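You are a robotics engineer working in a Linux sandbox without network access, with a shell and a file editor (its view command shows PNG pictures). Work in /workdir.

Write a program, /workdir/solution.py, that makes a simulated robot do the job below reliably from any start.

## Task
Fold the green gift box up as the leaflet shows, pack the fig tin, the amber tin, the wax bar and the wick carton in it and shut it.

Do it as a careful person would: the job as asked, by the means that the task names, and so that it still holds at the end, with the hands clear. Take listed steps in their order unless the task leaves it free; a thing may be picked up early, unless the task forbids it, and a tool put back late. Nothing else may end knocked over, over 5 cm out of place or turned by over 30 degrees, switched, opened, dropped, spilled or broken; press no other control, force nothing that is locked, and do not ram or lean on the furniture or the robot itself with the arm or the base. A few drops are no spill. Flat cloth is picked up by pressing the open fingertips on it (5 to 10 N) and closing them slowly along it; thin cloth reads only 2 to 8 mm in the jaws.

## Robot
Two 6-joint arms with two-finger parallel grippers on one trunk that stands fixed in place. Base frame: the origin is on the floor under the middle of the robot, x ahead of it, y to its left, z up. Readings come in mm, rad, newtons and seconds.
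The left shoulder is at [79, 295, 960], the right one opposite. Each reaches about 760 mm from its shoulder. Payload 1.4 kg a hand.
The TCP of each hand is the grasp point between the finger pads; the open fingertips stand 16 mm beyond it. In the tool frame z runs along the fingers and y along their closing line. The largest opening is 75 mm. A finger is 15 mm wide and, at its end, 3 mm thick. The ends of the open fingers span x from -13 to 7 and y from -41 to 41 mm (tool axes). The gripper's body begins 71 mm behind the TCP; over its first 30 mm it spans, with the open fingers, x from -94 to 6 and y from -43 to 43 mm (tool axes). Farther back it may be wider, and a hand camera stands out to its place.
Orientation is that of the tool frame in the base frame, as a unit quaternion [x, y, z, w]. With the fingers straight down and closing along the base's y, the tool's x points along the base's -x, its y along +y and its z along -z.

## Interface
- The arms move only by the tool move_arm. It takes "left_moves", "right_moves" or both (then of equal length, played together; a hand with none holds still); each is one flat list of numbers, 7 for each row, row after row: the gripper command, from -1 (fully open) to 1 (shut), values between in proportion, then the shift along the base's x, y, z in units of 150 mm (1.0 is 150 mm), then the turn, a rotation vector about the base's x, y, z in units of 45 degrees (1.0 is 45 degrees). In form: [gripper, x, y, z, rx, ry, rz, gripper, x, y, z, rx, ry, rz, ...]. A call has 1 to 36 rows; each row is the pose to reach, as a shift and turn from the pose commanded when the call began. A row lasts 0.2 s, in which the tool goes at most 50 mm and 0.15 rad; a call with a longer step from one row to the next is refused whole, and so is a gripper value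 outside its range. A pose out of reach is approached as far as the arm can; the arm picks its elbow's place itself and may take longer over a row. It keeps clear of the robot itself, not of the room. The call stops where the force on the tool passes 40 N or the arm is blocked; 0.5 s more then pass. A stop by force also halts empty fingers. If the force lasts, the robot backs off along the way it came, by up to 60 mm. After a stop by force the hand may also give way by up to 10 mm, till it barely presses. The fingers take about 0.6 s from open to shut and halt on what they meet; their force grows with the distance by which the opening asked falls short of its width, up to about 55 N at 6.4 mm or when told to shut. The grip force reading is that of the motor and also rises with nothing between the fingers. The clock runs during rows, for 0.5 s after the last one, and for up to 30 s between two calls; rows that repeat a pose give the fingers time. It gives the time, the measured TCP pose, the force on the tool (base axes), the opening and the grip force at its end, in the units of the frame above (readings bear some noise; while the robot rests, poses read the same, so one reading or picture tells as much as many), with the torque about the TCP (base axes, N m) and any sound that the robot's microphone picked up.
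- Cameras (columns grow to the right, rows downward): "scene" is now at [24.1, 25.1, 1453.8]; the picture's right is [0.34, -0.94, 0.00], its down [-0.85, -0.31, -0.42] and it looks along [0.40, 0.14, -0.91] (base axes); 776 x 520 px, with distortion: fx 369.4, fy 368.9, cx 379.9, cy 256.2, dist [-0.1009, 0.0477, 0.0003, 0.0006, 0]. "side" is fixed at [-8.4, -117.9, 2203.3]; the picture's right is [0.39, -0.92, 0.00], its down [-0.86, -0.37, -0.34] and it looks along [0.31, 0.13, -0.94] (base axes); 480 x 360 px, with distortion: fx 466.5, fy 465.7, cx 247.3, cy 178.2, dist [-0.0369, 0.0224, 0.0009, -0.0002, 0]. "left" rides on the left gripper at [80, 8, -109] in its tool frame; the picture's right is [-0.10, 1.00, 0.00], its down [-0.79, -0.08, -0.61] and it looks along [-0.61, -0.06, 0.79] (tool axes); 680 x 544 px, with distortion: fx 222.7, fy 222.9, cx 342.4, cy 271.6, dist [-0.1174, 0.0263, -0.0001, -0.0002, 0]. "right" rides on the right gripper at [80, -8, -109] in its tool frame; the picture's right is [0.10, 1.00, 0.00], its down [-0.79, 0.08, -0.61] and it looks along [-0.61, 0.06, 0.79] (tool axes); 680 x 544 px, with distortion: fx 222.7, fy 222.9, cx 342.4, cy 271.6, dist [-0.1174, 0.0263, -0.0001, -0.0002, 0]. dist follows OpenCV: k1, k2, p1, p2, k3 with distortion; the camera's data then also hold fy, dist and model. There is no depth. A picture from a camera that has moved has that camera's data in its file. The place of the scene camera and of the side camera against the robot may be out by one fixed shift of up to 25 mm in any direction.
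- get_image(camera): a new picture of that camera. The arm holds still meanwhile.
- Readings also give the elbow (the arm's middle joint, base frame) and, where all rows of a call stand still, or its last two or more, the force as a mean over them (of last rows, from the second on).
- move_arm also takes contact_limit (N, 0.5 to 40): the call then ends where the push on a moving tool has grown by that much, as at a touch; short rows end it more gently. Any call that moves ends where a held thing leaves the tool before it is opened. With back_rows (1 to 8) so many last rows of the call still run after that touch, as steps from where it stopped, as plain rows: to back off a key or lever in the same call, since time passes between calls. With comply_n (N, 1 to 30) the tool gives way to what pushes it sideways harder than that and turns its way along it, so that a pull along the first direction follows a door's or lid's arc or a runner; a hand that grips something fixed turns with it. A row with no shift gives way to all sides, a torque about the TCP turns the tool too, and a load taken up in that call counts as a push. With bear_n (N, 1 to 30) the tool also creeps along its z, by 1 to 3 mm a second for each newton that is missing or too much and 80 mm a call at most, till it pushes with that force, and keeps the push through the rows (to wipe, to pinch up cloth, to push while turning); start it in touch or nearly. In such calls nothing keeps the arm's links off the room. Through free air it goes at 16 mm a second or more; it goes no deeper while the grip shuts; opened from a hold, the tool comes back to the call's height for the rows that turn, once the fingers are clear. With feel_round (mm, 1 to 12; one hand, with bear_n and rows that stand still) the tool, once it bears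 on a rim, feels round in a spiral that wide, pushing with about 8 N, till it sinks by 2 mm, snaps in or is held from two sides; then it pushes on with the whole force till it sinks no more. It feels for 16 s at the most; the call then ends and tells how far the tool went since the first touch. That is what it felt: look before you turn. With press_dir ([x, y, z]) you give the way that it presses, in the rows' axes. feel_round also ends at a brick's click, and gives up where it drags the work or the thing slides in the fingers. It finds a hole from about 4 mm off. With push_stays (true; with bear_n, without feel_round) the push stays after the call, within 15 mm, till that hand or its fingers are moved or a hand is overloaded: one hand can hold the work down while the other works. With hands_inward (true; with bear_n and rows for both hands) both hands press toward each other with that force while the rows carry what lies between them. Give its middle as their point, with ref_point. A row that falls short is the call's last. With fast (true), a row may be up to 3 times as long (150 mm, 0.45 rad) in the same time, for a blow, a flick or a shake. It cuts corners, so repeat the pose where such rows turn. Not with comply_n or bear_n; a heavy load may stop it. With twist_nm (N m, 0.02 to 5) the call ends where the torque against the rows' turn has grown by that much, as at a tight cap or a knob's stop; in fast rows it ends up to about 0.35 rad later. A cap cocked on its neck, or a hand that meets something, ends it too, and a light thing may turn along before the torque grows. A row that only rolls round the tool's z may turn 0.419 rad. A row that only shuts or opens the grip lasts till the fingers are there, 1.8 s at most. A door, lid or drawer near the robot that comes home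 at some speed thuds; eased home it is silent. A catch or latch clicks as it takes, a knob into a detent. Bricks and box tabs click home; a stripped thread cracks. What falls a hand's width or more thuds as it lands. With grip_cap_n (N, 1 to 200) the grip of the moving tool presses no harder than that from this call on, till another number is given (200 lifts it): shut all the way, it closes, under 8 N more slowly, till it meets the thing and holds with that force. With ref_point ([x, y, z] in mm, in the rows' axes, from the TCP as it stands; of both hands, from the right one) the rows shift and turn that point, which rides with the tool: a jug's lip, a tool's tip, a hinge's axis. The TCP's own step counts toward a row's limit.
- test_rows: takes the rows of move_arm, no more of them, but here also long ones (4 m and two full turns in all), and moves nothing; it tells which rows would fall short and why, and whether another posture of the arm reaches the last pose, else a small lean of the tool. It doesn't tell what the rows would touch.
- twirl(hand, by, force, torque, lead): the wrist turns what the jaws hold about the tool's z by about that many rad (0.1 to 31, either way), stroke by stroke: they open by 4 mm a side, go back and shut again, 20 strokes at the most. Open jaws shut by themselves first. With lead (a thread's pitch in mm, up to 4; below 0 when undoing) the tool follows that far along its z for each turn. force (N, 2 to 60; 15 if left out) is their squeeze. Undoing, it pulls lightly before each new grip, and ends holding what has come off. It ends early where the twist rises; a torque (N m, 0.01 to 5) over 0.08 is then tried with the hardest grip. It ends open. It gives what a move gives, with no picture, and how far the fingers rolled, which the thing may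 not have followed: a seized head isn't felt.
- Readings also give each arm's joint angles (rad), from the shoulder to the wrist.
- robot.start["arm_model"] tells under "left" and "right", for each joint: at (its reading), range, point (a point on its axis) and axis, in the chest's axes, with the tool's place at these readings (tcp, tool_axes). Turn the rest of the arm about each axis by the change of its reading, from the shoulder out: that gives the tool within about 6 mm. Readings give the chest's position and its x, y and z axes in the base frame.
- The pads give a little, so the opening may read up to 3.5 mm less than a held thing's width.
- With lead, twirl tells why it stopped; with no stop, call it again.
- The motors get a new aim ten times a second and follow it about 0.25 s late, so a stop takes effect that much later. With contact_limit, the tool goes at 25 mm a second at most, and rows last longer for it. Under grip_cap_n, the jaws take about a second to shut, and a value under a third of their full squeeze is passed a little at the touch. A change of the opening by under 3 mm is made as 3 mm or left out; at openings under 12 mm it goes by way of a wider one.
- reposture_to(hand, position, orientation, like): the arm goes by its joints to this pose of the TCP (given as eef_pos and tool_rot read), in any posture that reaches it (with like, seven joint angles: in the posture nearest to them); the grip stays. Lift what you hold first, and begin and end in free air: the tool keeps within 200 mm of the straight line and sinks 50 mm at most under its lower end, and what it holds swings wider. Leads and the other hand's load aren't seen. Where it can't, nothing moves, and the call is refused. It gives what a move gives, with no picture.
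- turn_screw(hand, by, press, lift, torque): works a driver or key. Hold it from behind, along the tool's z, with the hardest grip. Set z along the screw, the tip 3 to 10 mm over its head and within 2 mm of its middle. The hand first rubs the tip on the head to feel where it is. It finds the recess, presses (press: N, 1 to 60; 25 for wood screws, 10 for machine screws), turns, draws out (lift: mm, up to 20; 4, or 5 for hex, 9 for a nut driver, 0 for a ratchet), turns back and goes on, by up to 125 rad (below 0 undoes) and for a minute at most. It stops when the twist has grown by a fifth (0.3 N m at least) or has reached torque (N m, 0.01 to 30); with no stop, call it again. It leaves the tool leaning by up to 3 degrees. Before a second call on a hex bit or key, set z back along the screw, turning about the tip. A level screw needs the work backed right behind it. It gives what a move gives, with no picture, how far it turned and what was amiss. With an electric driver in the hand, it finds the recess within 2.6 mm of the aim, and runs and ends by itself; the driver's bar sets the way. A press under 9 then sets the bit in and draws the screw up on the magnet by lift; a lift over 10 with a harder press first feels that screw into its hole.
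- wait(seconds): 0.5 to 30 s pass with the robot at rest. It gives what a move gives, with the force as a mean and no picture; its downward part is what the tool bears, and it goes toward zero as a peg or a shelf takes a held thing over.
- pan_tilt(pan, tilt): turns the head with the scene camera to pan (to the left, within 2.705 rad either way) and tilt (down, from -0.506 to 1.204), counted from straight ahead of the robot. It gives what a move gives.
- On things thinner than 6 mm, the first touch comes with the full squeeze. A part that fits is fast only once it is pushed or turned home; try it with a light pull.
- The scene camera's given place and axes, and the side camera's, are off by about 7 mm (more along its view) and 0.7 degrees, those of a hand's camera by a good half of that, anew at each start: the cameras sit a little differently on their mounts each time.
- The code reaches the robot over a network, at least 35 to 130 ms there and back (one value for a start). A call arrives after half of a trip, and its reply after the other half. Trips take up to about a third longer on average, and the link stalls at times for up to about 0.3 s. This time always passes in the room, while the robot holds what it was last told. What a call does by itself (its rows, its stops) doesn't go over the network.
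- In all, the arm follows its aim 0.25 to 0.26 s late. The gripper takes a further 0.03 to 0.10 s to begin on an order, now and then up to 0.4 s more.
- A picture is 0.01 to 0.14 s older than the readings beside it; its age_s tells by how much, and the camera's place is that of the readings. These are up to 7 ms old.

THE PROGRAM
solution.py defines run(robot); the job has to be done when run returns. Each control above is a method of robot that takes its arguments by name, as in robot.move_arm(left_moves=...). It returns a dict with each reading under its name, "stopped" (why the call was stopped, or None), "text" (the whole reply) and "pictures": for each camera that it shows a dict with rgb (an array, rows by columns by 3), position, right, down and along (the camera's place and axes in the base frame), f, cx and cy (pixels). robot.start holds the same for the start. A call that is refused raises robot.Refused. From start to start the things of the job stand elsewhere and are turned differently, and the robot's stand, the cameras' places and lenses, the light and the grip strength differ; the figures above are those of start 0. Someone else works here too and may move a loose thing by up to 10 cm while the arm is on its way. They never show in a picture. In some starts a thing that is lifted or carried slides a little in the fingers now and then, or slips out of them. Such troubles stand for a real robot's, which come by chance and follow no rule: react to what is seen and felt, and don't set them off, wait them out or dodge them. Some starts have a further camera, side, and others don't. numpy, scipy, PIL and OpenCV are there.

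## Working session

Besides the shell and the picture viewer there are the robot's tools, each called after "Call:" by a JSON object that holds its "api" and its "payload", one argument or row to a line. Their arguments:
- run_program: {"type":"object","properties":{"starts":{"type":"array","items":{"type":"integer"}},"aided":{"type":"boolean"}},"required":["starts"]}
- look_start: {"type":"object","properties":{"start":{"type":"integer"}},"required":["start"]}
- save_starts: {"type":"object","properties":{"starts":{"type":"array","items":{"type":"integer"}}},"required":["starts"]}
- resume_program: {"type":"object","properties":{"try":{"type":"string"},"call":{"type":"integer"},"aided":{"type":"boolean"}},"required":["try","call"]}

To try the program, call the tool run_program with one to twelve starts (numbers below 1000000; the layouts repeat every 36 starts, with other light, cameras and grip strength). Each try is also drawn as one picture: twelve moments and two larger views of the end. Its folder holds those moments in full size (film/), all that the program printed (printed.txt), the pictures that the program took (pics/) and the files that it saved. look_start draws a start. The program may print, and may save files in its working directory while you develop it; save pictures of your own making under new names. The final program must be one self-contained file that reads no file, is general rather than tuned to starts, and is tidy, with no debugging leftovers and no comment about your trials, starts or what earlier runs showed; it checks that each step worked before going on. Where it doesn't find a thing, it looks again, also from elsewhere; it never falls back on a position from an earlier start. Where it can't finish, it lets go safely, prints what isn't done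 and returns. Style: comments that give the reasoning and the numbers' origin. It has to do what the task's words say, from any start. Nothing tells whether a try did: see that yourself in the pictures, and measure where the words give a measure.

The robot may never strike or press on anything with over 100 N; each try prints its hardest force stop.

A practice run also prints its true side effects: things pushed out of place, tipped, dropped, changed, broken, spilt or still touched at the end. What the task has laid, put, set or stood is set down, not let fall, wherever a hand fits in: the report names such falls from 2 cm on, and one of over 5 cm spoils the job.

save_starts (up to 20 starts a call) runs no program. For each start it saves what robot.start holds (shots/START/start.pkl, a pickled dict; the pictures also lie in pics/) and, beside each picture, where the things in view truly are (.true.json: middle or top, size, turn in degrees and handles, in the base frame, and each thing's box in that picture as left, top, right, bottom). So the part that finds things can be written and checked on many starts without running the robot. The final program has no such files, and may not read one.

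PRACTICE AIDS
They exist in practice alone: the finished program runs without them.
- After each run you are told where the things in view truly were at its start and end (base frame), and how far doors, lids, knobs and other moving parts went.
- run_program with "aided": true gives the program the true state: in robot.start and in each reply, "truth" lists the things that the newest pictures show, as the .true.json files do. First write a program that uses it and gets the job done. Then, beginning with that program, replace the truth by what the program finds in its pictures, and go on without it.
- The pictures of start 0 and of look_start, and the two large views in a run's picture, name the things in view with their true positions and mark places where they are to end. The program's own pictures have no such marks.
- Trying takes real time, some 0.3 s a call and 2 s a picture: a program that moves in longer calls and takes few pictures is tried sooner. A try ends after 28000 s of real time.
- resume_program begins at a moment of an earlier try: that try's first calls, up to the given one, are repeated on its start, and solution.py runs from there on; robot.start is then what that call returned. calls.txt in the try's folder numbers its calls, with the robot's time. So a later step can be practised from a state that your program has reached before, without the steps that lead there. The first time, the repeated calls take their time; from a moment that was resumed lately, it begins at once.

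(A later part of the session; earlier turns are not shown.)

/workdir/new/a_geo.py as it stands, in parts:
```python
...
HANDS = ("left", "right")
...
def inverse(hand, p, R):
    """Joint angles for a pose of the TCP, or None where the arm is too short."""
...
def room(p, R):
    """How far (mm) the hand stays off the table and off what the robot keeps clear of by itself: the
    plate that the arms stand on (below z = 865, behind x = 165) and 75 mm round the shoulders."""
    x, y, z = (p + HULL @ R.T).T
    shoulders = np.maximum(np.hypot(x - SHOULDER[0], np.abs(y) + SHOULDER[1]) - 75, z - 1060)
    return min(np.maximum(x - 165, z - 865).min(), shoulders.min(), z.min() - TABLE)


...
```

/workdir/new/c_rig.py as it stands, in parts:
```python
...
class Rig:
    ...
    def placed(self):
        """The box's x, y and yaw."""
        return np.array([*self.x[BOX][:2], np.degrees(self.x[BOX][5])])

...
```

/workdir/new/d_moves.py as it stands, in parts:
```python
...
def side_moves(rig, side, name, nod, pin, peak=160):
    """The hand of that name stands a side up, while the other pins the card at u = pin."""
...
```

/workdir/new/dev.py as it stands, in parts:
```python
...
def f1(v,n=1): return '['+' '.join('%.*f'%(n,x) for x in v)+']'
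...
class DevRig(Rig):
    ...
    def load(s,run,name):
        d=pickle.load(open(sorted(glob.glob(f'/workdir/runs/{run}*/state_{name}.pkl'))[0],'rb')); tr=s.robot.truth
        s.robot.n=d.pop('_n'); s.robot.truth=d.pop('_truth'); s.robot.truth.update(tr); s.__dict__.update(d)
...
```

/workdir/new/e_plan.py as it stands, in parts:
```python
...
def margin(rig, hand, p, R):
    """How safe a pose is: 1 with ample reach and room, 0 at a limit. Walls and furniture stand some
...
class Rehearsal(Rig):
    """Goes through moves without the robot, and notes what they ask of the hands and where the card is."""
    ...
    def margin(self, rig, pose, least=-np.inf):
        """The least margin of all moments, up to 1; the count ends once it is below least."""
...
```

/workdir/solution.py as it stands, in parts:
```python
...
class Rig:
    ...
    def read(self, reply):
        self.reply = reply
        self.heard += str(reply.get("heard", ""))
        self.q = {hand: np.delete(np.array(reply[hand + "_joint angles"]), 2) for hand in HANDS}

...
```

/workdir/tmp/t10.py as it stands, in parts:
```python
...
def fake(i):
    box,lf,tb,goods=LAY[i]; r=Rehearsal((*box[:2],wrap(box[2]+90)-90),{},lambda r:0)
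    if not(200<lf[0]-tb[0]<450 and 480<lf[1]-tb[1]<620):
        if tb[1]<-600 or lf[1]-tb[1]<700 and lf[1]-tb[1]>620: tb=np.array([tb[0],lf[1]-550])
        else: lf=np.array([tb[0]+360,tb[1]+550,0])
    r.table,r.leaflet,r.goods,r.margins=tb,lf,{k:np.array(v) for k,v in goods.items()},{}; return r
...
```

Call:
{"api": "run_program", "payload": {
  "starts": [13,0,5],
  "aided": true
}}

```text
start 13: the program ran to its end; ended at 158 s after 91 calls; force stops 0; side effects: none; picture: runs/085_start13/film.png
truly, at the start (base frame, mm): green gift box middle [398.0, -27.0, 741.0], turned -88.0 degrees; fig tin middle [269.0, -210.0, 749.0], turned -6.0 degrees; green gift box inside top [400.0, -27.0, 742.0], turned -88.0 degrees; amber tin middle [400.0, -235.0, 749.0], turned 120.0 degrees; wax bar middle [327.0, 194.0, 749.0], turned -88.0 degrees; wick carton middle [246.0, 240.0, 749.0], turned -96.0 degrees; green gift box right side middle [403.0, -138.0, 741.0], turned to -0.0 degrees (shut 90.0, open 0.0); green gift box right front ear middle [311.0, -141.0, 741.0], turned to -0.0 degrees (shut 90.0, open 0.0); green gift box left side middle [394.0, 83.0, 741.0], turned to -0.0 degrees (shut 90.0, open 0.0); green gift box left front ear middle [302.0, 80.0, 741.0], turned to -0.0 degrees (shut 90.0, open 0.0); green gift box right back ear middle [492.0, -134.0, 741.0], turned to 0.0 degrees (shut 90.0, open 0.0); green gift box front wall middle [308.0, -31.0, 741.0], turned to -0.0 degrees (shut 90.0, open 0.0); green gift box left back ear middle [483.0, 87.0, 741.0], turned to 0.0 degrees (shut 90.0, open 0.0); green gift box wall top middle [281.0, -32.0, 741.0], turned to -0.0 degrees (shut 90.0, open 0.0); green gift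 box inner wall middle [254.0, -33.0, 741.0], turned to -0.0 degrees (shut 90.0, open 0.0); green gift box back wall middle [488.0, -24.0, 741.0], turned to -0.0 degrees (shut 90.0, open 0.0)
truly, at the end (base frame, mm): green gift box middle [393.0, -2.0, 741.0], turned -91.0 degrees; fig tin middle [269.0, -210.0, 749.0], turned -6.0 degrees; green gift box inside top [394.0, -2.0, 743.0], turned -91.0 degrees; amber tin middle [332.0, -319.0, 749.0], turned 13.0 degrees; wax bar middle [327.0, 194.0, 749.0], turned -88.0 degrees; wick carton middle [246.0, 240.0, 749.0], turned -96.0 degrees; green gift box right side middle [391.0, -113.0, 741.0], turned to 0.0 degrees (shut 90.0, open 0.0); green gift box left front ear middle [308.0, 102.0, 765.0], turned to -34.2 degrees (shut 90.0, open 0.0); green gift box left side middle [394.0, 85.0, 766.0], turned to 88.5 degrees (shut 90.0, open 0.0); green gift box right front ear middle [299.0, -111.0, 741.0], turned to 0.1 degrees (shut 90.0, open 0.0); green gift box left back ear middle [479.0, 99.0, 765.0], turned to -34.2 degrees (shut 90.0, open 0.0); green gift box right back ear middle [481.0, -114.0, 741.0], turned to 0.1 degrees (shut 90.0, open 0.0); green gift box right lid wing middle [570.0, -105.0, 741.0], turned to 0.0 degrees (shut 90.0, open 0.0); green gift box front wall middle [303.0, -1.0, 741.0], turned to 0.0 degrees (shut 90.0, open 0.0); green gift box left lid wing middle [573.0, 96.0, 741.0], turned to 0.0 degrees (shut 90.0, open 0.0); green gift box wall top middle [276.0, 0.0, 741.0], turned to 0.0 degrees (shut 90.0, open 0.0)
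truly, parts that move: green gift box right side turns from 90 (shut) to 0 (open) degrees: -0 at the start, -0 to -0 on the way, 0 at the end; green gift box right front ear turns from 90 (shut) to 0 (open) degrees: -0 at the start, -0 to 0.1 on the way, 0.1 at the end; green gift box left side turns from 90 (shut) to 0 (open) degrees: -0 at the start, -0 to 160 on the way, 88.5 at the end; green gift box left front ear turns from 90 (shut) to 0 (open) degrees: -0 at the start, -72.3 to -0 on the way, -34.2 at the end; green gift box right back ear turns from 90 (shut) to 0 (open) degrees: 0 at the start, 0 to 0.1 on the way, 0.1 at the end; green gift box front wall turns from 90 (shut) to 0 (open) degrees: -0 at the start, -0 to -0 on the way, 0 at the end; green gift box left back ear turns from 90 (shut) to 0 (open) degrees: 0 at the start, -72.3 to 0 on the way, -34.2 at the end; green gift box wall top turns from 90 (shut) to 0 (open) degrees: -0 at the start, -0 to -0 on the way, 0 at the end
fold the right side: the box is not as expected
fold the right side: the box is not as expected
fold the right side: the box is not as expected
fold the right side: the box is not as expected

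start 0: the program ran to its end; ended at 92 s after 39 calls; force stops 0; side effects: none; picture: runs/085_start0/film.png
truly, at the start (base frame, mm): green gift box middle [463.0, 64.0, 741.0], turned -139.0 degrees; fig tin middle [475.0, -266.0, 749.0], turned -104.0 degrees; green gift box inside top [464.0, 63.0, 742.0], turned -139.0 degrees; amber tin middle [344.0, -116.0, 749.0], turned 149.0 degrees; wax bar middle [602.0, 284.0, 749.0], turned -70.0 degrees; wick carton middle [424.0, 386.0, 749.0], turned 168.0 degrees; green gift box inner wall middle [370.0, 174.0, 741.0], turned to -0.0 degrees (shut 90.0, open 0.0); green gift box wall top middle [387.0, 153.0, 741.0], turned to -0.0 degrees (shut 90.0, open 0.0); green gift box front wall middle [405.0, 133.0, 741.0], turned to -0.0 degrees (shut 90.0, open 0.0); green gift box right front ear middle [320.0, 63.0, 741.0], turned to -0.0 degrees (shut 90.0, open 0.0); green gift box left front ear middle [488.0, 206.0, 741.0], turned to -0.0 degrees (shut 90.0, open 0.0); green gift box right side middle [379.0, -7.0, 741.0], turned to -0.0 degrees (shut 90.0, open 0.0); green gift box left side middle [548.0, 136.0, 741.0], turned to -0.0 degrees (shut 90.0, open 0.0); kettle switch middle [557.0, -737.0, 838.0], turned to 0.0 degrees (shut 0.0, open 14.0); green gift box back wall middle [522.0, -4.0, 741.0], turned to -0.0 degrees (shut 90.0, open 0.0); kettle lid middle [655.0, -685.0, 1015.0], turned to -0.0 degrees (shut 0.0, open 82.0)
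truly, at the end (base frame, mm): green gift box middle [463.0, 64.0, 741.0], turned -139.0 degrees; fig tin middle [475.0, -266.0, 749.0], turned -104.0 degrees; green gift box inside top [464.0, 63.0, 742.0], turned -139.0 degrees; amber tin middle [344.0, -116.0, 749.0], turned 149.0 degrees; wax bar middle [602.0, 284.0, 749.0], turned -70.0 degrees; wick carton middle [424.0, 386.0, 749.0], turned 168.0 degrees; green gift box inner wall middle [370.0, 174.0, 741.0], turned to -0.0 degrees (shut 90.0, open 0.0); green gift box wall top middle [387.0, 153.0, 741.0], turned to -0.0 degrees (shut 90.0, open 0.0); green gift box front wall middle [405.0, 133.0, 741.0], turned to -0.0 degrees (shut 90.0, open 0.0); green gift box left front ear middle [488.0, 206.0, 741.0], turned to -0.0 degrees (shut 90.0, open 0.0); green gift box right front ear middle [320.0, 63.0, 741.0], turned to -0.0 degrees (shut 90.0, open 0.0); green gift box right lid wing middle [503.0, -137.0, 741.0], turned to 0.0 degrees (shut 90.0, open 0.0); green gift box right back ear middle [438.0, -75.0, 741.0], turned to 0.0 degrees (shut 90.0, open 0.0); green gift box left side middle [548.0, 136.0, 741.0], turned to -0.0 degrees (shut 90.0, open 0.0); green gift box right side middle [379.0, -7.0, 741.0], turned to -0.0 degrees (shut 90.0, open 0.0); green gift box lid middle [577.0, -69.0, 741.0], turned to -0.0 degrees (shut 90.0, open 0.0)
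truly, parts that move: green gift box inner wall turns from 90 (shut) to 0 (open) degrees: -0 at the start, -0 to -0 on the way, -0 at the end; green gift box wall top turns from 90 (shut) to 0 (open) degrees: -0 at the start, -0 to -0 on the way, -0 at the end; green gift box front wall turns from 90 (shut) to 0 (open) degrees: -0 at the start, -0 to -0 on the way, -0 at the end; green gift box right front ear turns from 90 (shut) to 0 (open) degrees: -0 at the start, -0 to -0 on the way, -0 at the end; green gift box left front ear turns from 90 (shut) to 0 (open) degrees: -0 at the start, -0 to -0 on the way, -0 at the end; green gift box right side turns from 90 (shut) to 0 (open) degrees: -0 at the start, -0 to -0 on the way, -0 at the end; green gift box left side turns from 90 (shut) to 0 (open) degrees: -0 at the start, -0 to -0 on the way, -0 at the end; kettle switch turns from 0 (shut) to 14 (open) degrees: 0 at the start, 0 to 0 on the way, 0 at the end
fold the right side: the left arm falls short
fold the right side: the left arm falls short
fold the right side: the left arm falls short
fold the right side: the left arm falls short

start 5: the program ran to its end; ended at 153 s after 83 calls; force stops 0; side effects: none; picture: runs/085_start5/film.png
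truly, at the start (base frame, mm): green gift box middle [393.0, 10.0, 741.0], turned -87.0 degrees; fig tin middle [394.0, -256.0, 749.0], turned -8.0 degrees; green gift box inside top [394.0, 10.0, 742.0], turned -87.0 degrees; amber tin middle [289.0, -238.0, 749.0], turned 72.0 degrees; wax bar middle [336.0, 375.0, 749.0], turned -24.0 degrees; wick carton middle [324.0, 214.0, 749.0], turned -25.0 degrees; green gift box left side middle [387.0, 120.0, 741.0], turned to -0.0 degrees (shut 90.0, open 0.0); green gift box left front ear middle [295.0, 115.0, 741.0], turned to -0.0 degrees (shut 90.0, open 0.0); green gift box right front ear middle [307.0, -106.0, 741.0], turned to -0.0 degrees (shut 90.0, open 0.0); green gift box left back ear middle [476.0, 125.0, 741.0], turned to 0.0 degrees (shut 90.0, open 0.0); green gift box wall top middle [276.0, 3.0, 741.0], turned to -0.0 degrees (shut 90.0, open 0.0); green gift box inner wall middle [249.0, 2.0, 741.0], turned to -0.0 degrees (shut 90.0, open 0.0); green gift box front wall middle [303.0, 5.0, 741.0], turned to -0.0 degrees (shut 90.0, open 0.0); green gift box right side middle [399.0, -101.0, 741.0], turned to -0.0 degrees (shut 90.0, open 0.0); green gift box back wall middle [483.0, 14.0, 741.0], turned to -0.0 degrees (shut 90.0, open 0.0); green gift box left lid wing middle [566.0, 120.0, 741.0], turned to 0.0 degrees (shut 90.0, open 0.0)
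truly, at the end (base frame, mm): green gift box middle [391.0, 32.0, 741.0], turned -89.0 degrees; fig tin middle [394.0, -256.0, 749.0], turned -8.0 degrees; green gift box inside top [393.0, 32.0, 743.0], turned -89.0 degrees; amber tin middle [289.0, -238.0, 749.0], turned 72.0 degrees; wax bar middle [336.0, 375.0, 749.0], turned -24.0 degrees; wick carton middle [324.0, 214.0, 749.0], turned -25.0 degrees; green gift box left side middle [390.0, 122.0, 765.0], turned to 80.5 degrees (shut 90.0, open 0.0); green gift box left front ear middle [301.0, 133.0, 763.0], turned to -24.4 degrees (shut 90.0, open 0.0); green gift box left back ear middle [476.0, 135.0, 763.0], turned to -26.9 degrees (shut 90.0, open 0.0); green gift box right side middle [393.0, -79.0, 741.0], turned to 0.0 degrees (shut 90.0, open 0.0); green gift box right front ear middle [301.0, -80.0, 741.0], turned to 0.1 degrees (shut 90.0, open 0.0); green gift box right back ear middle [482.0, -77.0, 741.0], turned to 0.1 degrees (shut 90.0, open 0.0); green gift box front wall middle [301.0, 30.0, 741.0], turned to 0.0 degrees (shut 90.0, open 0.0); green gift box wall top middle [274.0, 30.0, 741.0], turned to 0.0 degrees (shut 90.0, open 0.0); green gift box left lid wing middle [569.0, 135.0, 741.0], turned to 0.0 degrees (shut 90.0, open 0.0); green gift box inner wall middle [248.0, 30.0, 741.0], turned to 0.0 degrees (shut 90.0, open 0.0)
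truly, parts that move: green gift box left side turns from 90 (shut) to 0 (open) degrees: -0 at the start, -0 to 160.4 on the way, 80.5 at the end; green gift box left front ear turns from 90 (shut) to 0 (open) degrees: -0 at the start, -73.5 to 0.1 on the way, -24.4 at the end; green gift box right front ear turns from 90 (shut) to 0 (open) degrees: -0 at the start, -0 to 0.1 on the way, 0.1 at the end; green gift box left back ear turns from 90 (shut) to 0 (open) degrees: 0 at the start, -73.5 to 0 on the way, -26.9 at the end; green gift box wall top turns from 90 (shut) to 0 (open) degrees: -0 at the start, -0 to -0 on the way, 0 at the end; green gift box inner wall turns from 90 (shut) to 0 (open) degrees: -0 at the start, -0 to -0 on the way, 0 at the end; green gift box front wall turns from 90 (shut) to 0 (open) degrees: -0 at the start, -0 to -0 on the way, 0 at the end; green gift box right side turns from 90 (shut) to 0 (open) degrees: -0 at the start, -0 to -0 on the way, 0 at the end
fold the right side: the box is not as expected
fold the right side: the box is not as expected
fold the right side: the box is not as expected
fold the right side: the box is not as expected
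```

```bash
cd /workdir; d=$(ls -d runs/084*); grep -E "^  =>|ls=|rs=" $d/log.txt | sed -n 1,42p | cut -c1-130 | sed 's/ w0.0 g4.//' ; grep -h "=>\|^END" runs/085_start0/log.txt | head -3; grep -B3 -A1 -m1 BLOCKED runs/085_start0/log.txt | cut -c1-330; grep PLAN runs/085*/log.txt | cut -c1-250
```

```text
   look 34 l  139/169 [2 -2 -0] box [382 -25] 2 off [-16 -0 -2] 0.2 ls=0(0) 
   look 39 s  312/313  box [383 -25] 2 off [-15 -0 -2] 0.3 ls=3(0) 
  => fold the left side False | 
 . 44  l [0 96 14] is [-4 94 8] F [0 -1 20] w37.4 g0  ls=12
   look 51 l  126/137 [4 1 -0] box [383 -25] 2 off [-15 -0 -1] 0.5 ls=13(12) 
 . 53  l [-0 111 30] is [-0 113 29] F [0 4 -2]  ls=52
 . 54  l [-0 52 11] is [-2 59 19] F [-4 8 10]  lbe=-19 lfe=-19 ls=144
 . 55  l [0 113 27] is [-0 114 28] F [-0 -0 1]  lbe=-5 lfe=-5 ls=79
   look 58 s  283/296  box [384 -25] 2 off [-14 -0 -1] 0.4 lfe=0(-5) ls=79(79) lbe=0(-5) OFF
  => fold the left side True | ls=79 lfe=-5 lbe=-5
  => put the amber tin aside True | ls=79 lfe=-5 lbe=-5
 . 82  r [0 -96 14] is [-0 -91 6] F [1 2 20] w27.7 g0  rs=13
   look 89 r  125/147 [5 -1 1] box [377 1] -1 off [-15 2 -1] 0.0 rs=12(13) lfe=0(-5) lbe=0(-5) OFF
 . 91  r [-0 -112 29] is [-0 -113 30] F [-0 -5 -1]  rs=53
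 . 92  r [0 -52 11] is [-1 -58 21] F [-4 -7 10]  rbe=-22 rfe=-22 rs=145
 . 93  r [-0 -113 27] is [1 -115 28] F [2 0 1]  rbe=-7 rfe=-7 rs=80
   look 96 s  248/274  box [377 -0] -1 off [-15 1 -1] 0.3 rs=80(80) rfe=0(-7) lfe=0(-5) rbe=0(-7) OFF
  => fold the right side True | rs=80 rfe=-7 ls=77 lfe=-5 rbe=-7 lbe=-5
 . 100  l [-23 72 22] is [-26 79 20] F [2 -3 -1]  lfe=166 ls=70
  => fold the left front ear True | rs=80 rfe=-7 ls=70 lfe=88 rbe=-7 lbe=-5
  => fold the left back ear True | rs=79 rfe=-7 ls=70 lfe=88 rbe=-7 lbe=92
 . 116  r [-23 -72 22] is [-26 -80 20] F [2 3 -1]  rfe=168 rs=70
  => fold the right front ear True | rs=70 rfe=89 ls=70 lfe=88 rbe=-7 lbe=92
 . 122  l [-62 10 0] is [-66 12 0] F [-3 1 17]  ls=75 BOX[392 2 741 -2 0]
 . 124  r [23 -72 22] is [16 -79 18] F [4 3 -1]  rbe=172 rs=68
  => fold the right back ear True | rs=68 rfe=89 ls=75 lfe=88 rbe=93 lbe=92
  => put the fig tin aside True | rs=68 rfe=89 ls=75 lfe=88 rbe=93 lbe=92
  => put the wax bar aside True | rs=68 rfe=89 ls=75 lfe=88 rbe=93 lbe=92
 . 153  l [0 92 20] is [-0 93 20] F [0 0 2] w1.5 g58  ls=74
  => fold and lock the front wall False | rs=68 rfe=89 ls=74 lfe=88 rbe=93 lbe=92
 . 162  r [25 -85 21] is [26 -83 23] F [3 -5 2] w1.5 g58  rs=92 BOX[391 22 743 -88 1]
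 . 192  r [25 -86 84] is [24 -86 83] F [-0 1 -2] w39.5 g0  rs=80
  => fold and lock the front wall False | rs=80 rfe=89 ls=74 lfe=88 rbe=92 fw=51 lbe=92 wt=7
 . 199  r [25 -85 21] is [25 -82 23] F [2 -4 1] w1.5 g58  rs=92 BOX[397 20 743 -88 1]
 . 221  l [-65 55 70] is [-66 54 69] F [-0 -1 1]  fw=53 iw=61 lfe=87 ls=84 wt=51
 . 223  l [-62 55 50] is [-60 52 53] F [-3 -6 2]  fw=60 lfe=96 ls=86
 . 224  l [-62 55 50] is [-61 51 47] F [-0 0 9]  iw=68 ls=90
 . 228  l [-62 55 90] is [-58 52 88] F [-0 0 -2]  fw=52 iw=62 lfe=90 ls=81 wt=49
 . 230  r [25 -86 21] is [24 -88 20] F [-1 1 -0] w1.5 g58  rs=90 BOX[403 15 741 -88 0]
 . 231  r [25 -86 84] is [25 -88 82] F [-1 -1 -2] w39.5 g0  rs=81
  => fold and lock the front wall False | rs=81 rfe=89 ls=81 lfe=90 rbe=92 fw=52 lbe=92 wt=49 iw=62
 . 238  r [25 -85 21] is [24 -83 22] F [1 -3 2] w1.5 g58  rs=92 BOX[404 17 743 -88 1]
  => fold the right side False | 
  => fold the right side False | 
  => fold the right side False | 
TRY fold the right side 0 call 22
LIMIT left -1.01
 . 23  l [-4 -103 77] is [-62 -62 90] F [-7 -1 -0] w75.0 g0 ['left SHORT: row 19 (row 19: joint 6 at its end (1 is at the shoulder); short by 12.0 mm and 0.105 rad)'] 
BLOCKED the left arm falls short
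LIMIT left -0.01
runs/085_start0/log.txt:PLAN [268 -344] [664 216 0] ('right', 'left', 15, 0) [390 0 0]1.0 [380 40 -88]0.9 [370 0 -122]1.0 [360 -20 -48]1.0 [370 0 -88]1.0 [350 40 -80]0.8
runs/085_start13/log.txt:PLAN [184 -400] [564 168 0] ('left', 'left', 0, 0) [380 0 0]1.0 [380 20 -88]0.9 [370 0 -122]1.0 [360 -20 -48]1.0 [370 0 -88]1.0 [360 20 -88]1.0
runs/085_start5/log.txt:PLAN [184 -360] [508 200 -6] ('left', 'left', 0, 0) [390 -40 0]1.0 [380 20 -88]0.8 [370 0 -122]1.0 [360 -20 -48]1.0 [370 0 -88]1.0 [340 40 -88]0.9
```

```bash
cd /workdir; grep -E "ls=" runs/085_start5/log.txt | head -14 | cut -c1-130| sed 's/ w0.0 g4.//'; cat tmp/lib.py; cat > tmp/t11.py <<'E'
from lib import *
import pickle,sys,glob
class R(Rig):
    def __init__(s,run,name='survey'): s.__dict__.update(pickle.load(open(glob.glob(f'/workdir/runs/{run}*/state_{name}.pkl')[0],'rb')))
rig=R(sys.argv[1]); pose=rig.placed(); print(pose,np.degrees(rig.x[:12]).round(1)); o=[]
for how in product(HANDS, HANDS, (0, 15, 30), (0, -70, 70, -130, 160)):
    o.append((round(Rehearsal(pose, {}, lambda r: side_moves(r, *how)).margin(rig,pose),2),how))
print(sorted(o)[::-1][:8])
E
cd tmp; python t11.py 085_start0
```

```text
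 . 27  l [0 96 14] is [-2 92 10] F [0 -0 21] w43.9 g0  ls=12
   look 34 l  150/158 [2 1 -0] box [382 2] 2 off [-11 -8 -1] -1.3 ls=12(12) 
 . 36  l [0 111 29] is [-4 114 28] F [-1 4 -2] w0.0 g37  ls=50
 . 37  l [-0 75 34] is [-2 75 34] F [-4 5 2] w0.0 g37  ls=111
 . 38  l [0 66 30] is [-2 65 29] F [-2 3 2] w0.0 g37  ls=128
 . 39  l [-0 59 23] is [-3 61 24] F [-6 5 6] w0.0 g36  lbe=-5 lfe=-5 ls=138
 . 40  l [0 54 16] is [-3 59 22] F [-5 6 9] w0.0 g37  lbe=-14 lfe=-14 ls=143
 . 41  l [0 52 11] is [-3 58 18] F [-2 7 14] w0.0 g37  lbe=-28 lfe=-28 ls=148
 . 42  l [0 52 11] is [-3 56 16] F [-1 7 14] w0.0 g37  lbe=-44 lfe=-44 ls=153
 . 43  l [0 52 11] is [-3 54 12] F [0 6 12] w0.0 g37  lbe=-74 lfe=-74 ls=160
 . 44  l [-0 113 27] is [1 115 28] F [0 -0 1] w0.0 g37  lbe=-35 lfe=-35 ls=88
   look 47 s  316/392  box [381 3] 1 off [-12 -7 -1] -1.7 lbe=0(-35) lfe=0(-35) ls=118(88) OFF
  => fold the left side True | ls=88 lfe=-35 lbe=-35
   look 49 r  129/204 [-2 -1 -1] box [382 4] 1 off [-11 -6 -1] -1.7 lbe=0(-35) lfe=0(-35) ls=118(88) OFF
import os,sys,json,glob,pickle; sys.path.insert(0,'/workdir/tmp'); os.chdir('/workdir/tmp')
for _f in ['a_geo','b_vis','b_wfind','c_rig']+sorted(os.path.basename(f)[:-3] for f in glob.glob('/workdir/new/[def]_*.py'))+['dev']: exec(open(f'/workdir/new/{_f}.py').read())
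os.chdir('/workdir'); LOG=sys.stdout
from geo import load,truth,loadpic
def rundir(n): return sorted(glob.glob(f'/workdir/runs/{n}*'))[-1]
def looks(n):
    d=rundir(n); pics=[f for f in sorted(glob.glob(d+'/pics/*.png')) if '/000_' not in f]
    for f,p in zip(sorted(glob.glob(d+'/look_*.pkl')),pics):
        L=pickle.load(open(f,'rb')); assert L[0] in p,(f,p)
        v=View(loadpic(p)); v.given=v.R,v.t; v.R,v.t=L[1:3]
        yield (int(f[-7:-4]),v)+L
[460 70 -49] [-1 -1 2 -0 1 2 0 0 1 -1 -1 0]
[(np.float64(-6.7), ('right', 'left', 15, 160)), (np.float64(-6.7), ('right', 'left', 15, 70)), (np.float64(-6.7), ('right', 'left', 15, 0)), (np.float64(-6.7), ('right', 'left', 15, -70)), (np.float64(-6.7), ('right', 'left', 15, -130)), (-60.0, ('right', 'right', 30, 160)), (-60.0, ('right', 'right', 30, 70)), (-60.0, ('right', 'right', 30, 0))]
```

```bash
cd /workdir; cat >> tmp/t11.py <<'E'
for how in (('right','right',0,0),('right','right',30,0),('left','left',30,0),('right','left',15,0),('left','right',15,0)):
    re_=Rehearsal(pose, {}, lambda r: side_moves(r, *how)); print(how)
    print(' '.join('%s%.1f'%(m[0][0][0],max(-9,margin(rig,*m[0]))) for m in re_.moments))
    m=min(re_.moments,key=lambda m:margin(rig,*m[0]))[0]; print(m[1],inverse(*m) is not None and f1(inverse(*m)),room(*m[1:]))
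E
cd tmp; python t11.py 085_start0 | tail -15 | sed 's/\([lr]\)\([0-9]\)\.[0-9]/\1\2/g'; python - <<'E'
import pickle,numpy as np
L=pickle.load(open('/workdir/tmp/layouts.pkl','rb')); print(type(L), (L[0] if not isinstance(L,dict) else list(L.items())[0]))
E
cat t10.py
```

```text
('right', 'right', 0, 0)
r3 r3 r3 r3 r3 r3 r3 r3 r3 r-9.0 r-9.0 r1 l3 l4 l4 l4 r1 r1 r1 r1 r2 r2 r2 r2 r2 r2 r2 r2 r2 r2 r2 r2 r3 r3 r3 r3 r3 r3 r3 r3 r3 r2 r2 r2
[393 10 768] False 55.70451107164297
('right', 'right', 30, 0)
r2 r2 r2 r2 r2 r2 r2 r2 r2 r-9.0 r-9.0 r0 l3 l3 l3 l3 r1 r1 r1 r1 r1 r1 r2 r2 r2 r2 r2 r2 r2 r2 r2 r2 r2 r2 r2 r2 r2 r2 r2 r2 r2 r2 r2 r2
[391 14 769] False 47.155005641837306
('left', 'left', 30, 0)
l5 l4 l4 l4 l4 l4 l4 l4 l4 l4 l4 l4 r4 r4 r4 r4 l-9.0 l-9.0 l-9.0 l-9.0 l-9.0 l-9.0 l-9.0 l-9.0 l-9.0 l-9.0 l-9.0 l-9.0 l1 l2 l2 l3 l3 l3 l3 l2 l2 l2 l3 l3 l3 l2 l1 l-9.0
[578 178 828] False 92.66997674030767
('right', 'left', 15, 0)
l-6.7 l-6.7 l-6.7 l-6.7 l-6.7 l-6.7 l-6.7 l-6.7 l-6.3 l-4.3 l-4.3 l-5.7 r5 r6 r4 r4 l-4.0 l-4.0 l-4.0 l-4.1 l-4.3 l-4.3 l-4.2 l-4.3 l-4.3 l-4.4 l-4.4 l-4.5 l-4.6 l-4.8 l-5.0 l-5.1 l-5.3 l-5.4 l-5.5 l-5.5 l-5.5 l-5.5 l-5.5 l-5.4 l-5.2 l-4.9 l-4.7 l-4.5
[380 3 833] [0.8 0.8 1.3 1.3 1.6 3.1] 132.8073795322208
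('left', 'right', 15, 0)
r-9.0 r-9.0 r-9.0 r-9.0 r-9.0 r-9.0 r-9.0 r-9.0 r-9.0 r3 r3 r-9.0 l4 l4 l4 l4 r-9.0 r-9.0 r-9.0 r-9.0 r-9.0 r-9.0 r-9.0 r-9.0 r-9.0 r-9.0 r-9.0 r-9.0 r-9.0 r-9.0 r-9.0 r-9.0 r-9.0 r-9.0 r-9.0 r-9.0 r-9.0 r-9.0 r-9.0 r-9.0 r-9.0 r-9.0 r-9.0 r-9.0
[537 140 833] False 143.10271242778242
<class 'dict'> (0, (array([444.,  80., 310.]), array([636., 204.,  -2.]), array([ 264., -324.]), {'fig tin': (475.0, -266.0, -104.0), 'amber tin': (344.0, -116.0, 149.0), 'wax bar': (602.0, 284.0, -70.0), 'wick carton': (424.0, 386.0, 168.0)}))
exec(open('/workdir/tmp/lib.py').read())
import time
LAY=pickle.load(open('tmp/layouts.pkl','rb'))
def fake(i):
    box,lf,tb,goods=LAY[i]; r=Rehearsal((*box[:2],wrap(box[2]+90)-90),{},lambda r:0)
    if not(200<lf[0]-tb[0]<450 and 480<lf[1]-tb[1]<620):
        if tb[1]<-600 or lf[1]-tb[1]<700 and lf[1]-tb[1]>620: tb=np.array([tb[0],lf[1]-550])
        else: lf=np.array([tb[0]+360,tb[1]+550,0])
    r.table,r.leaflet,r.goods,r.margins=tb,lf,{k:np.array(v) for k,v in goods.items()},{}; return r
for i in map(int,sys.argv[1:]):
    r=fake(i); t0=time.time(); first,stands,zones=plan(r); t1=time.time()
    R=Rehearsal(r.placed(),{},lambda q:side_moves(q,*first))
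    print(i,r.table,first[0][0]+first[1][0],*first[2:],'%.1f'%R.margin(r,r.placed()),*('%s%.1f'%(stands[n],r.margins[n]) for n in r.margins),'%.0fs'%(t1-t0),end=' ')
    for st in list(zones):
        now=zones.pop(st); later=np.vstack([now,*zones.values()])
        for n in GOODS:
            if clearance(n,r.goods[n],now)<4:
                try: h,yaw,nod,pose=plan_aside(r,n,now,later); r.goods[n]=pose; print('|'+st[:2],n[:2],nod,pose[:2],'%.0f/%.0f'%(clearance(n,pose,now),clearance(n,pose,later)),end='')
                except Unfinished as e: print('|FAIL',st,n,end='')
        r.place(stands[st])
    print(' %.0fs'%(time.time()-t1),flush=True)
```

```bash
cd /workdir; grep -l -i "drag\|def slide\|def shove" src/* old1/* tmp/*.py 2>/dev/null | head; for f in runs/0[0-3]*/solution.py; do grep -l -i "def drag\|def slide\|def shove" $f; done 2>/dev/null | head; ls runs/010_start13; cd tmp; python - <<'E' 2>&1 | tail -40
import sys; sys.argv=['x']
exec(open('t10.py').read())
for i in range(36):
    r=fake(i); pose=r.placed(); o=[]
    for how in product(HANDS, HANDS, (0, 15, 30), (0, -70, 70)):
        o.append((round(Rehearsal(pose, {}, lambda q: side_moves(q, *how)).margin(r,pose,-.5),1),how))
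    b=max(o)
    if b[0]<0.9: print(i,pose,float(b[0]),b[1])
E
```

```text
tmp/e_070.py
tmp/e_071.py
tmp/e_074.py
tmp/e_077.py
tmp/e_079.py
tmp/e_080.py
tmp/e_082.py
tmp/e_083.py
tmp/e_lid.py
tmp/e_pack.py
runs/032_start13/solution.py
calls.txt
film
film.png
log.txt
pics
printed.txt
solution.py
state_side.pkl
0 [444 80 -50] -6.4 ('right', 'left', 0, 70)
2 [444 -56 19] -0.5 ('right', 'right', 30, 70)
18 [396 80 -2] 0.5 ('right', 'right', 30, 70)
21 [376 60 -12] -0.0 ('right', 'right', 30, 70)
34 [448 -100 -75] -0.7 ('right', 'right', 30, 70)
```

```bash
cd /workdir; grep -i -A14 "def drag\|def slide\|def shove" runs/032_start13/solution.py | cut -c1-190 | head -24; tail -12 runs/032_start13/log.txt | cut -c1-150
```

```text
def drag(hand, spot, attitude, x, y, yaw, force=12):
    """Slides the box to a place in the base frame, with both open fingertips pressed on a spot of it."""
    rig = hand.rig
    hand.go(*hand.rise(), hand.at((*spot, 75), attitude, 75), hand.at((*spot, 12), attitude))
    way = [hand.at((*spot, 0), attitude), hand.at((*spot, 0), attitude, push=down(force))]
    hand.go(*way, step=8)
    start, goal = rig.x[BOX][[0, 1, 5]], np.array([x, y, np.radians(yaw)])
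    way = []
    for f in np.linspace(0, 1, 9)[1:]:
        rig.x[BOX][[0, 1, 5]] = start + f * (goal - start)
        way.append(hand.at((*spot, 0), attitude, push=down(force)))
    hand.go(*way, step=15, turn=0.08)
    rig.unsure(4, 3)
    hand.go(*hand.rise())

67  r [9 -9 75] is [10 -9 74] F [3 2 -2] w75.0 g0  
   look 68 right  197/347 moved [0.2 23.7 -0.6] box [385 -24] 2.5 off [-13.4 2.6 -1.8] 0.5 
69  r [-35 -199 117] is [-35 -201 113] F [0 1 -0] w75.0 g0  
   look 70 scene  310/313  box [384 -25] 2.5 off [-13.8 2.4 -1.7] 0.5 
SAVED w0 at call 70
   look 73 left  131/289 moved [-0.2 1.8 0.2] box [384 -25] 2.5 off [-13.7 1.6 -1.8] 0.5 
   look 82 left  125/257 moved [4.4 1.5 -0.3] box [382 -27] 2.8 off [-15.9 1.1 -1.5] 0.8 ls=13~1(12)
lbe=-8 lfe=-8 ls=80
   look 91 right  134/305 moved [-1.8 0.8 0.7] box [384 -27] 2.8 off [-13.9 0.8 -1.6] 0.8 
   look 100 right  152/282 moved [5.0 -0.6 1.0] box [382 -26] 2.2 off [-16.2 0.7 -1.5] 0.2 rs=15~1(16)
rbe=-6 rfe=-6 rs=79
SAVED sides at call 106
```

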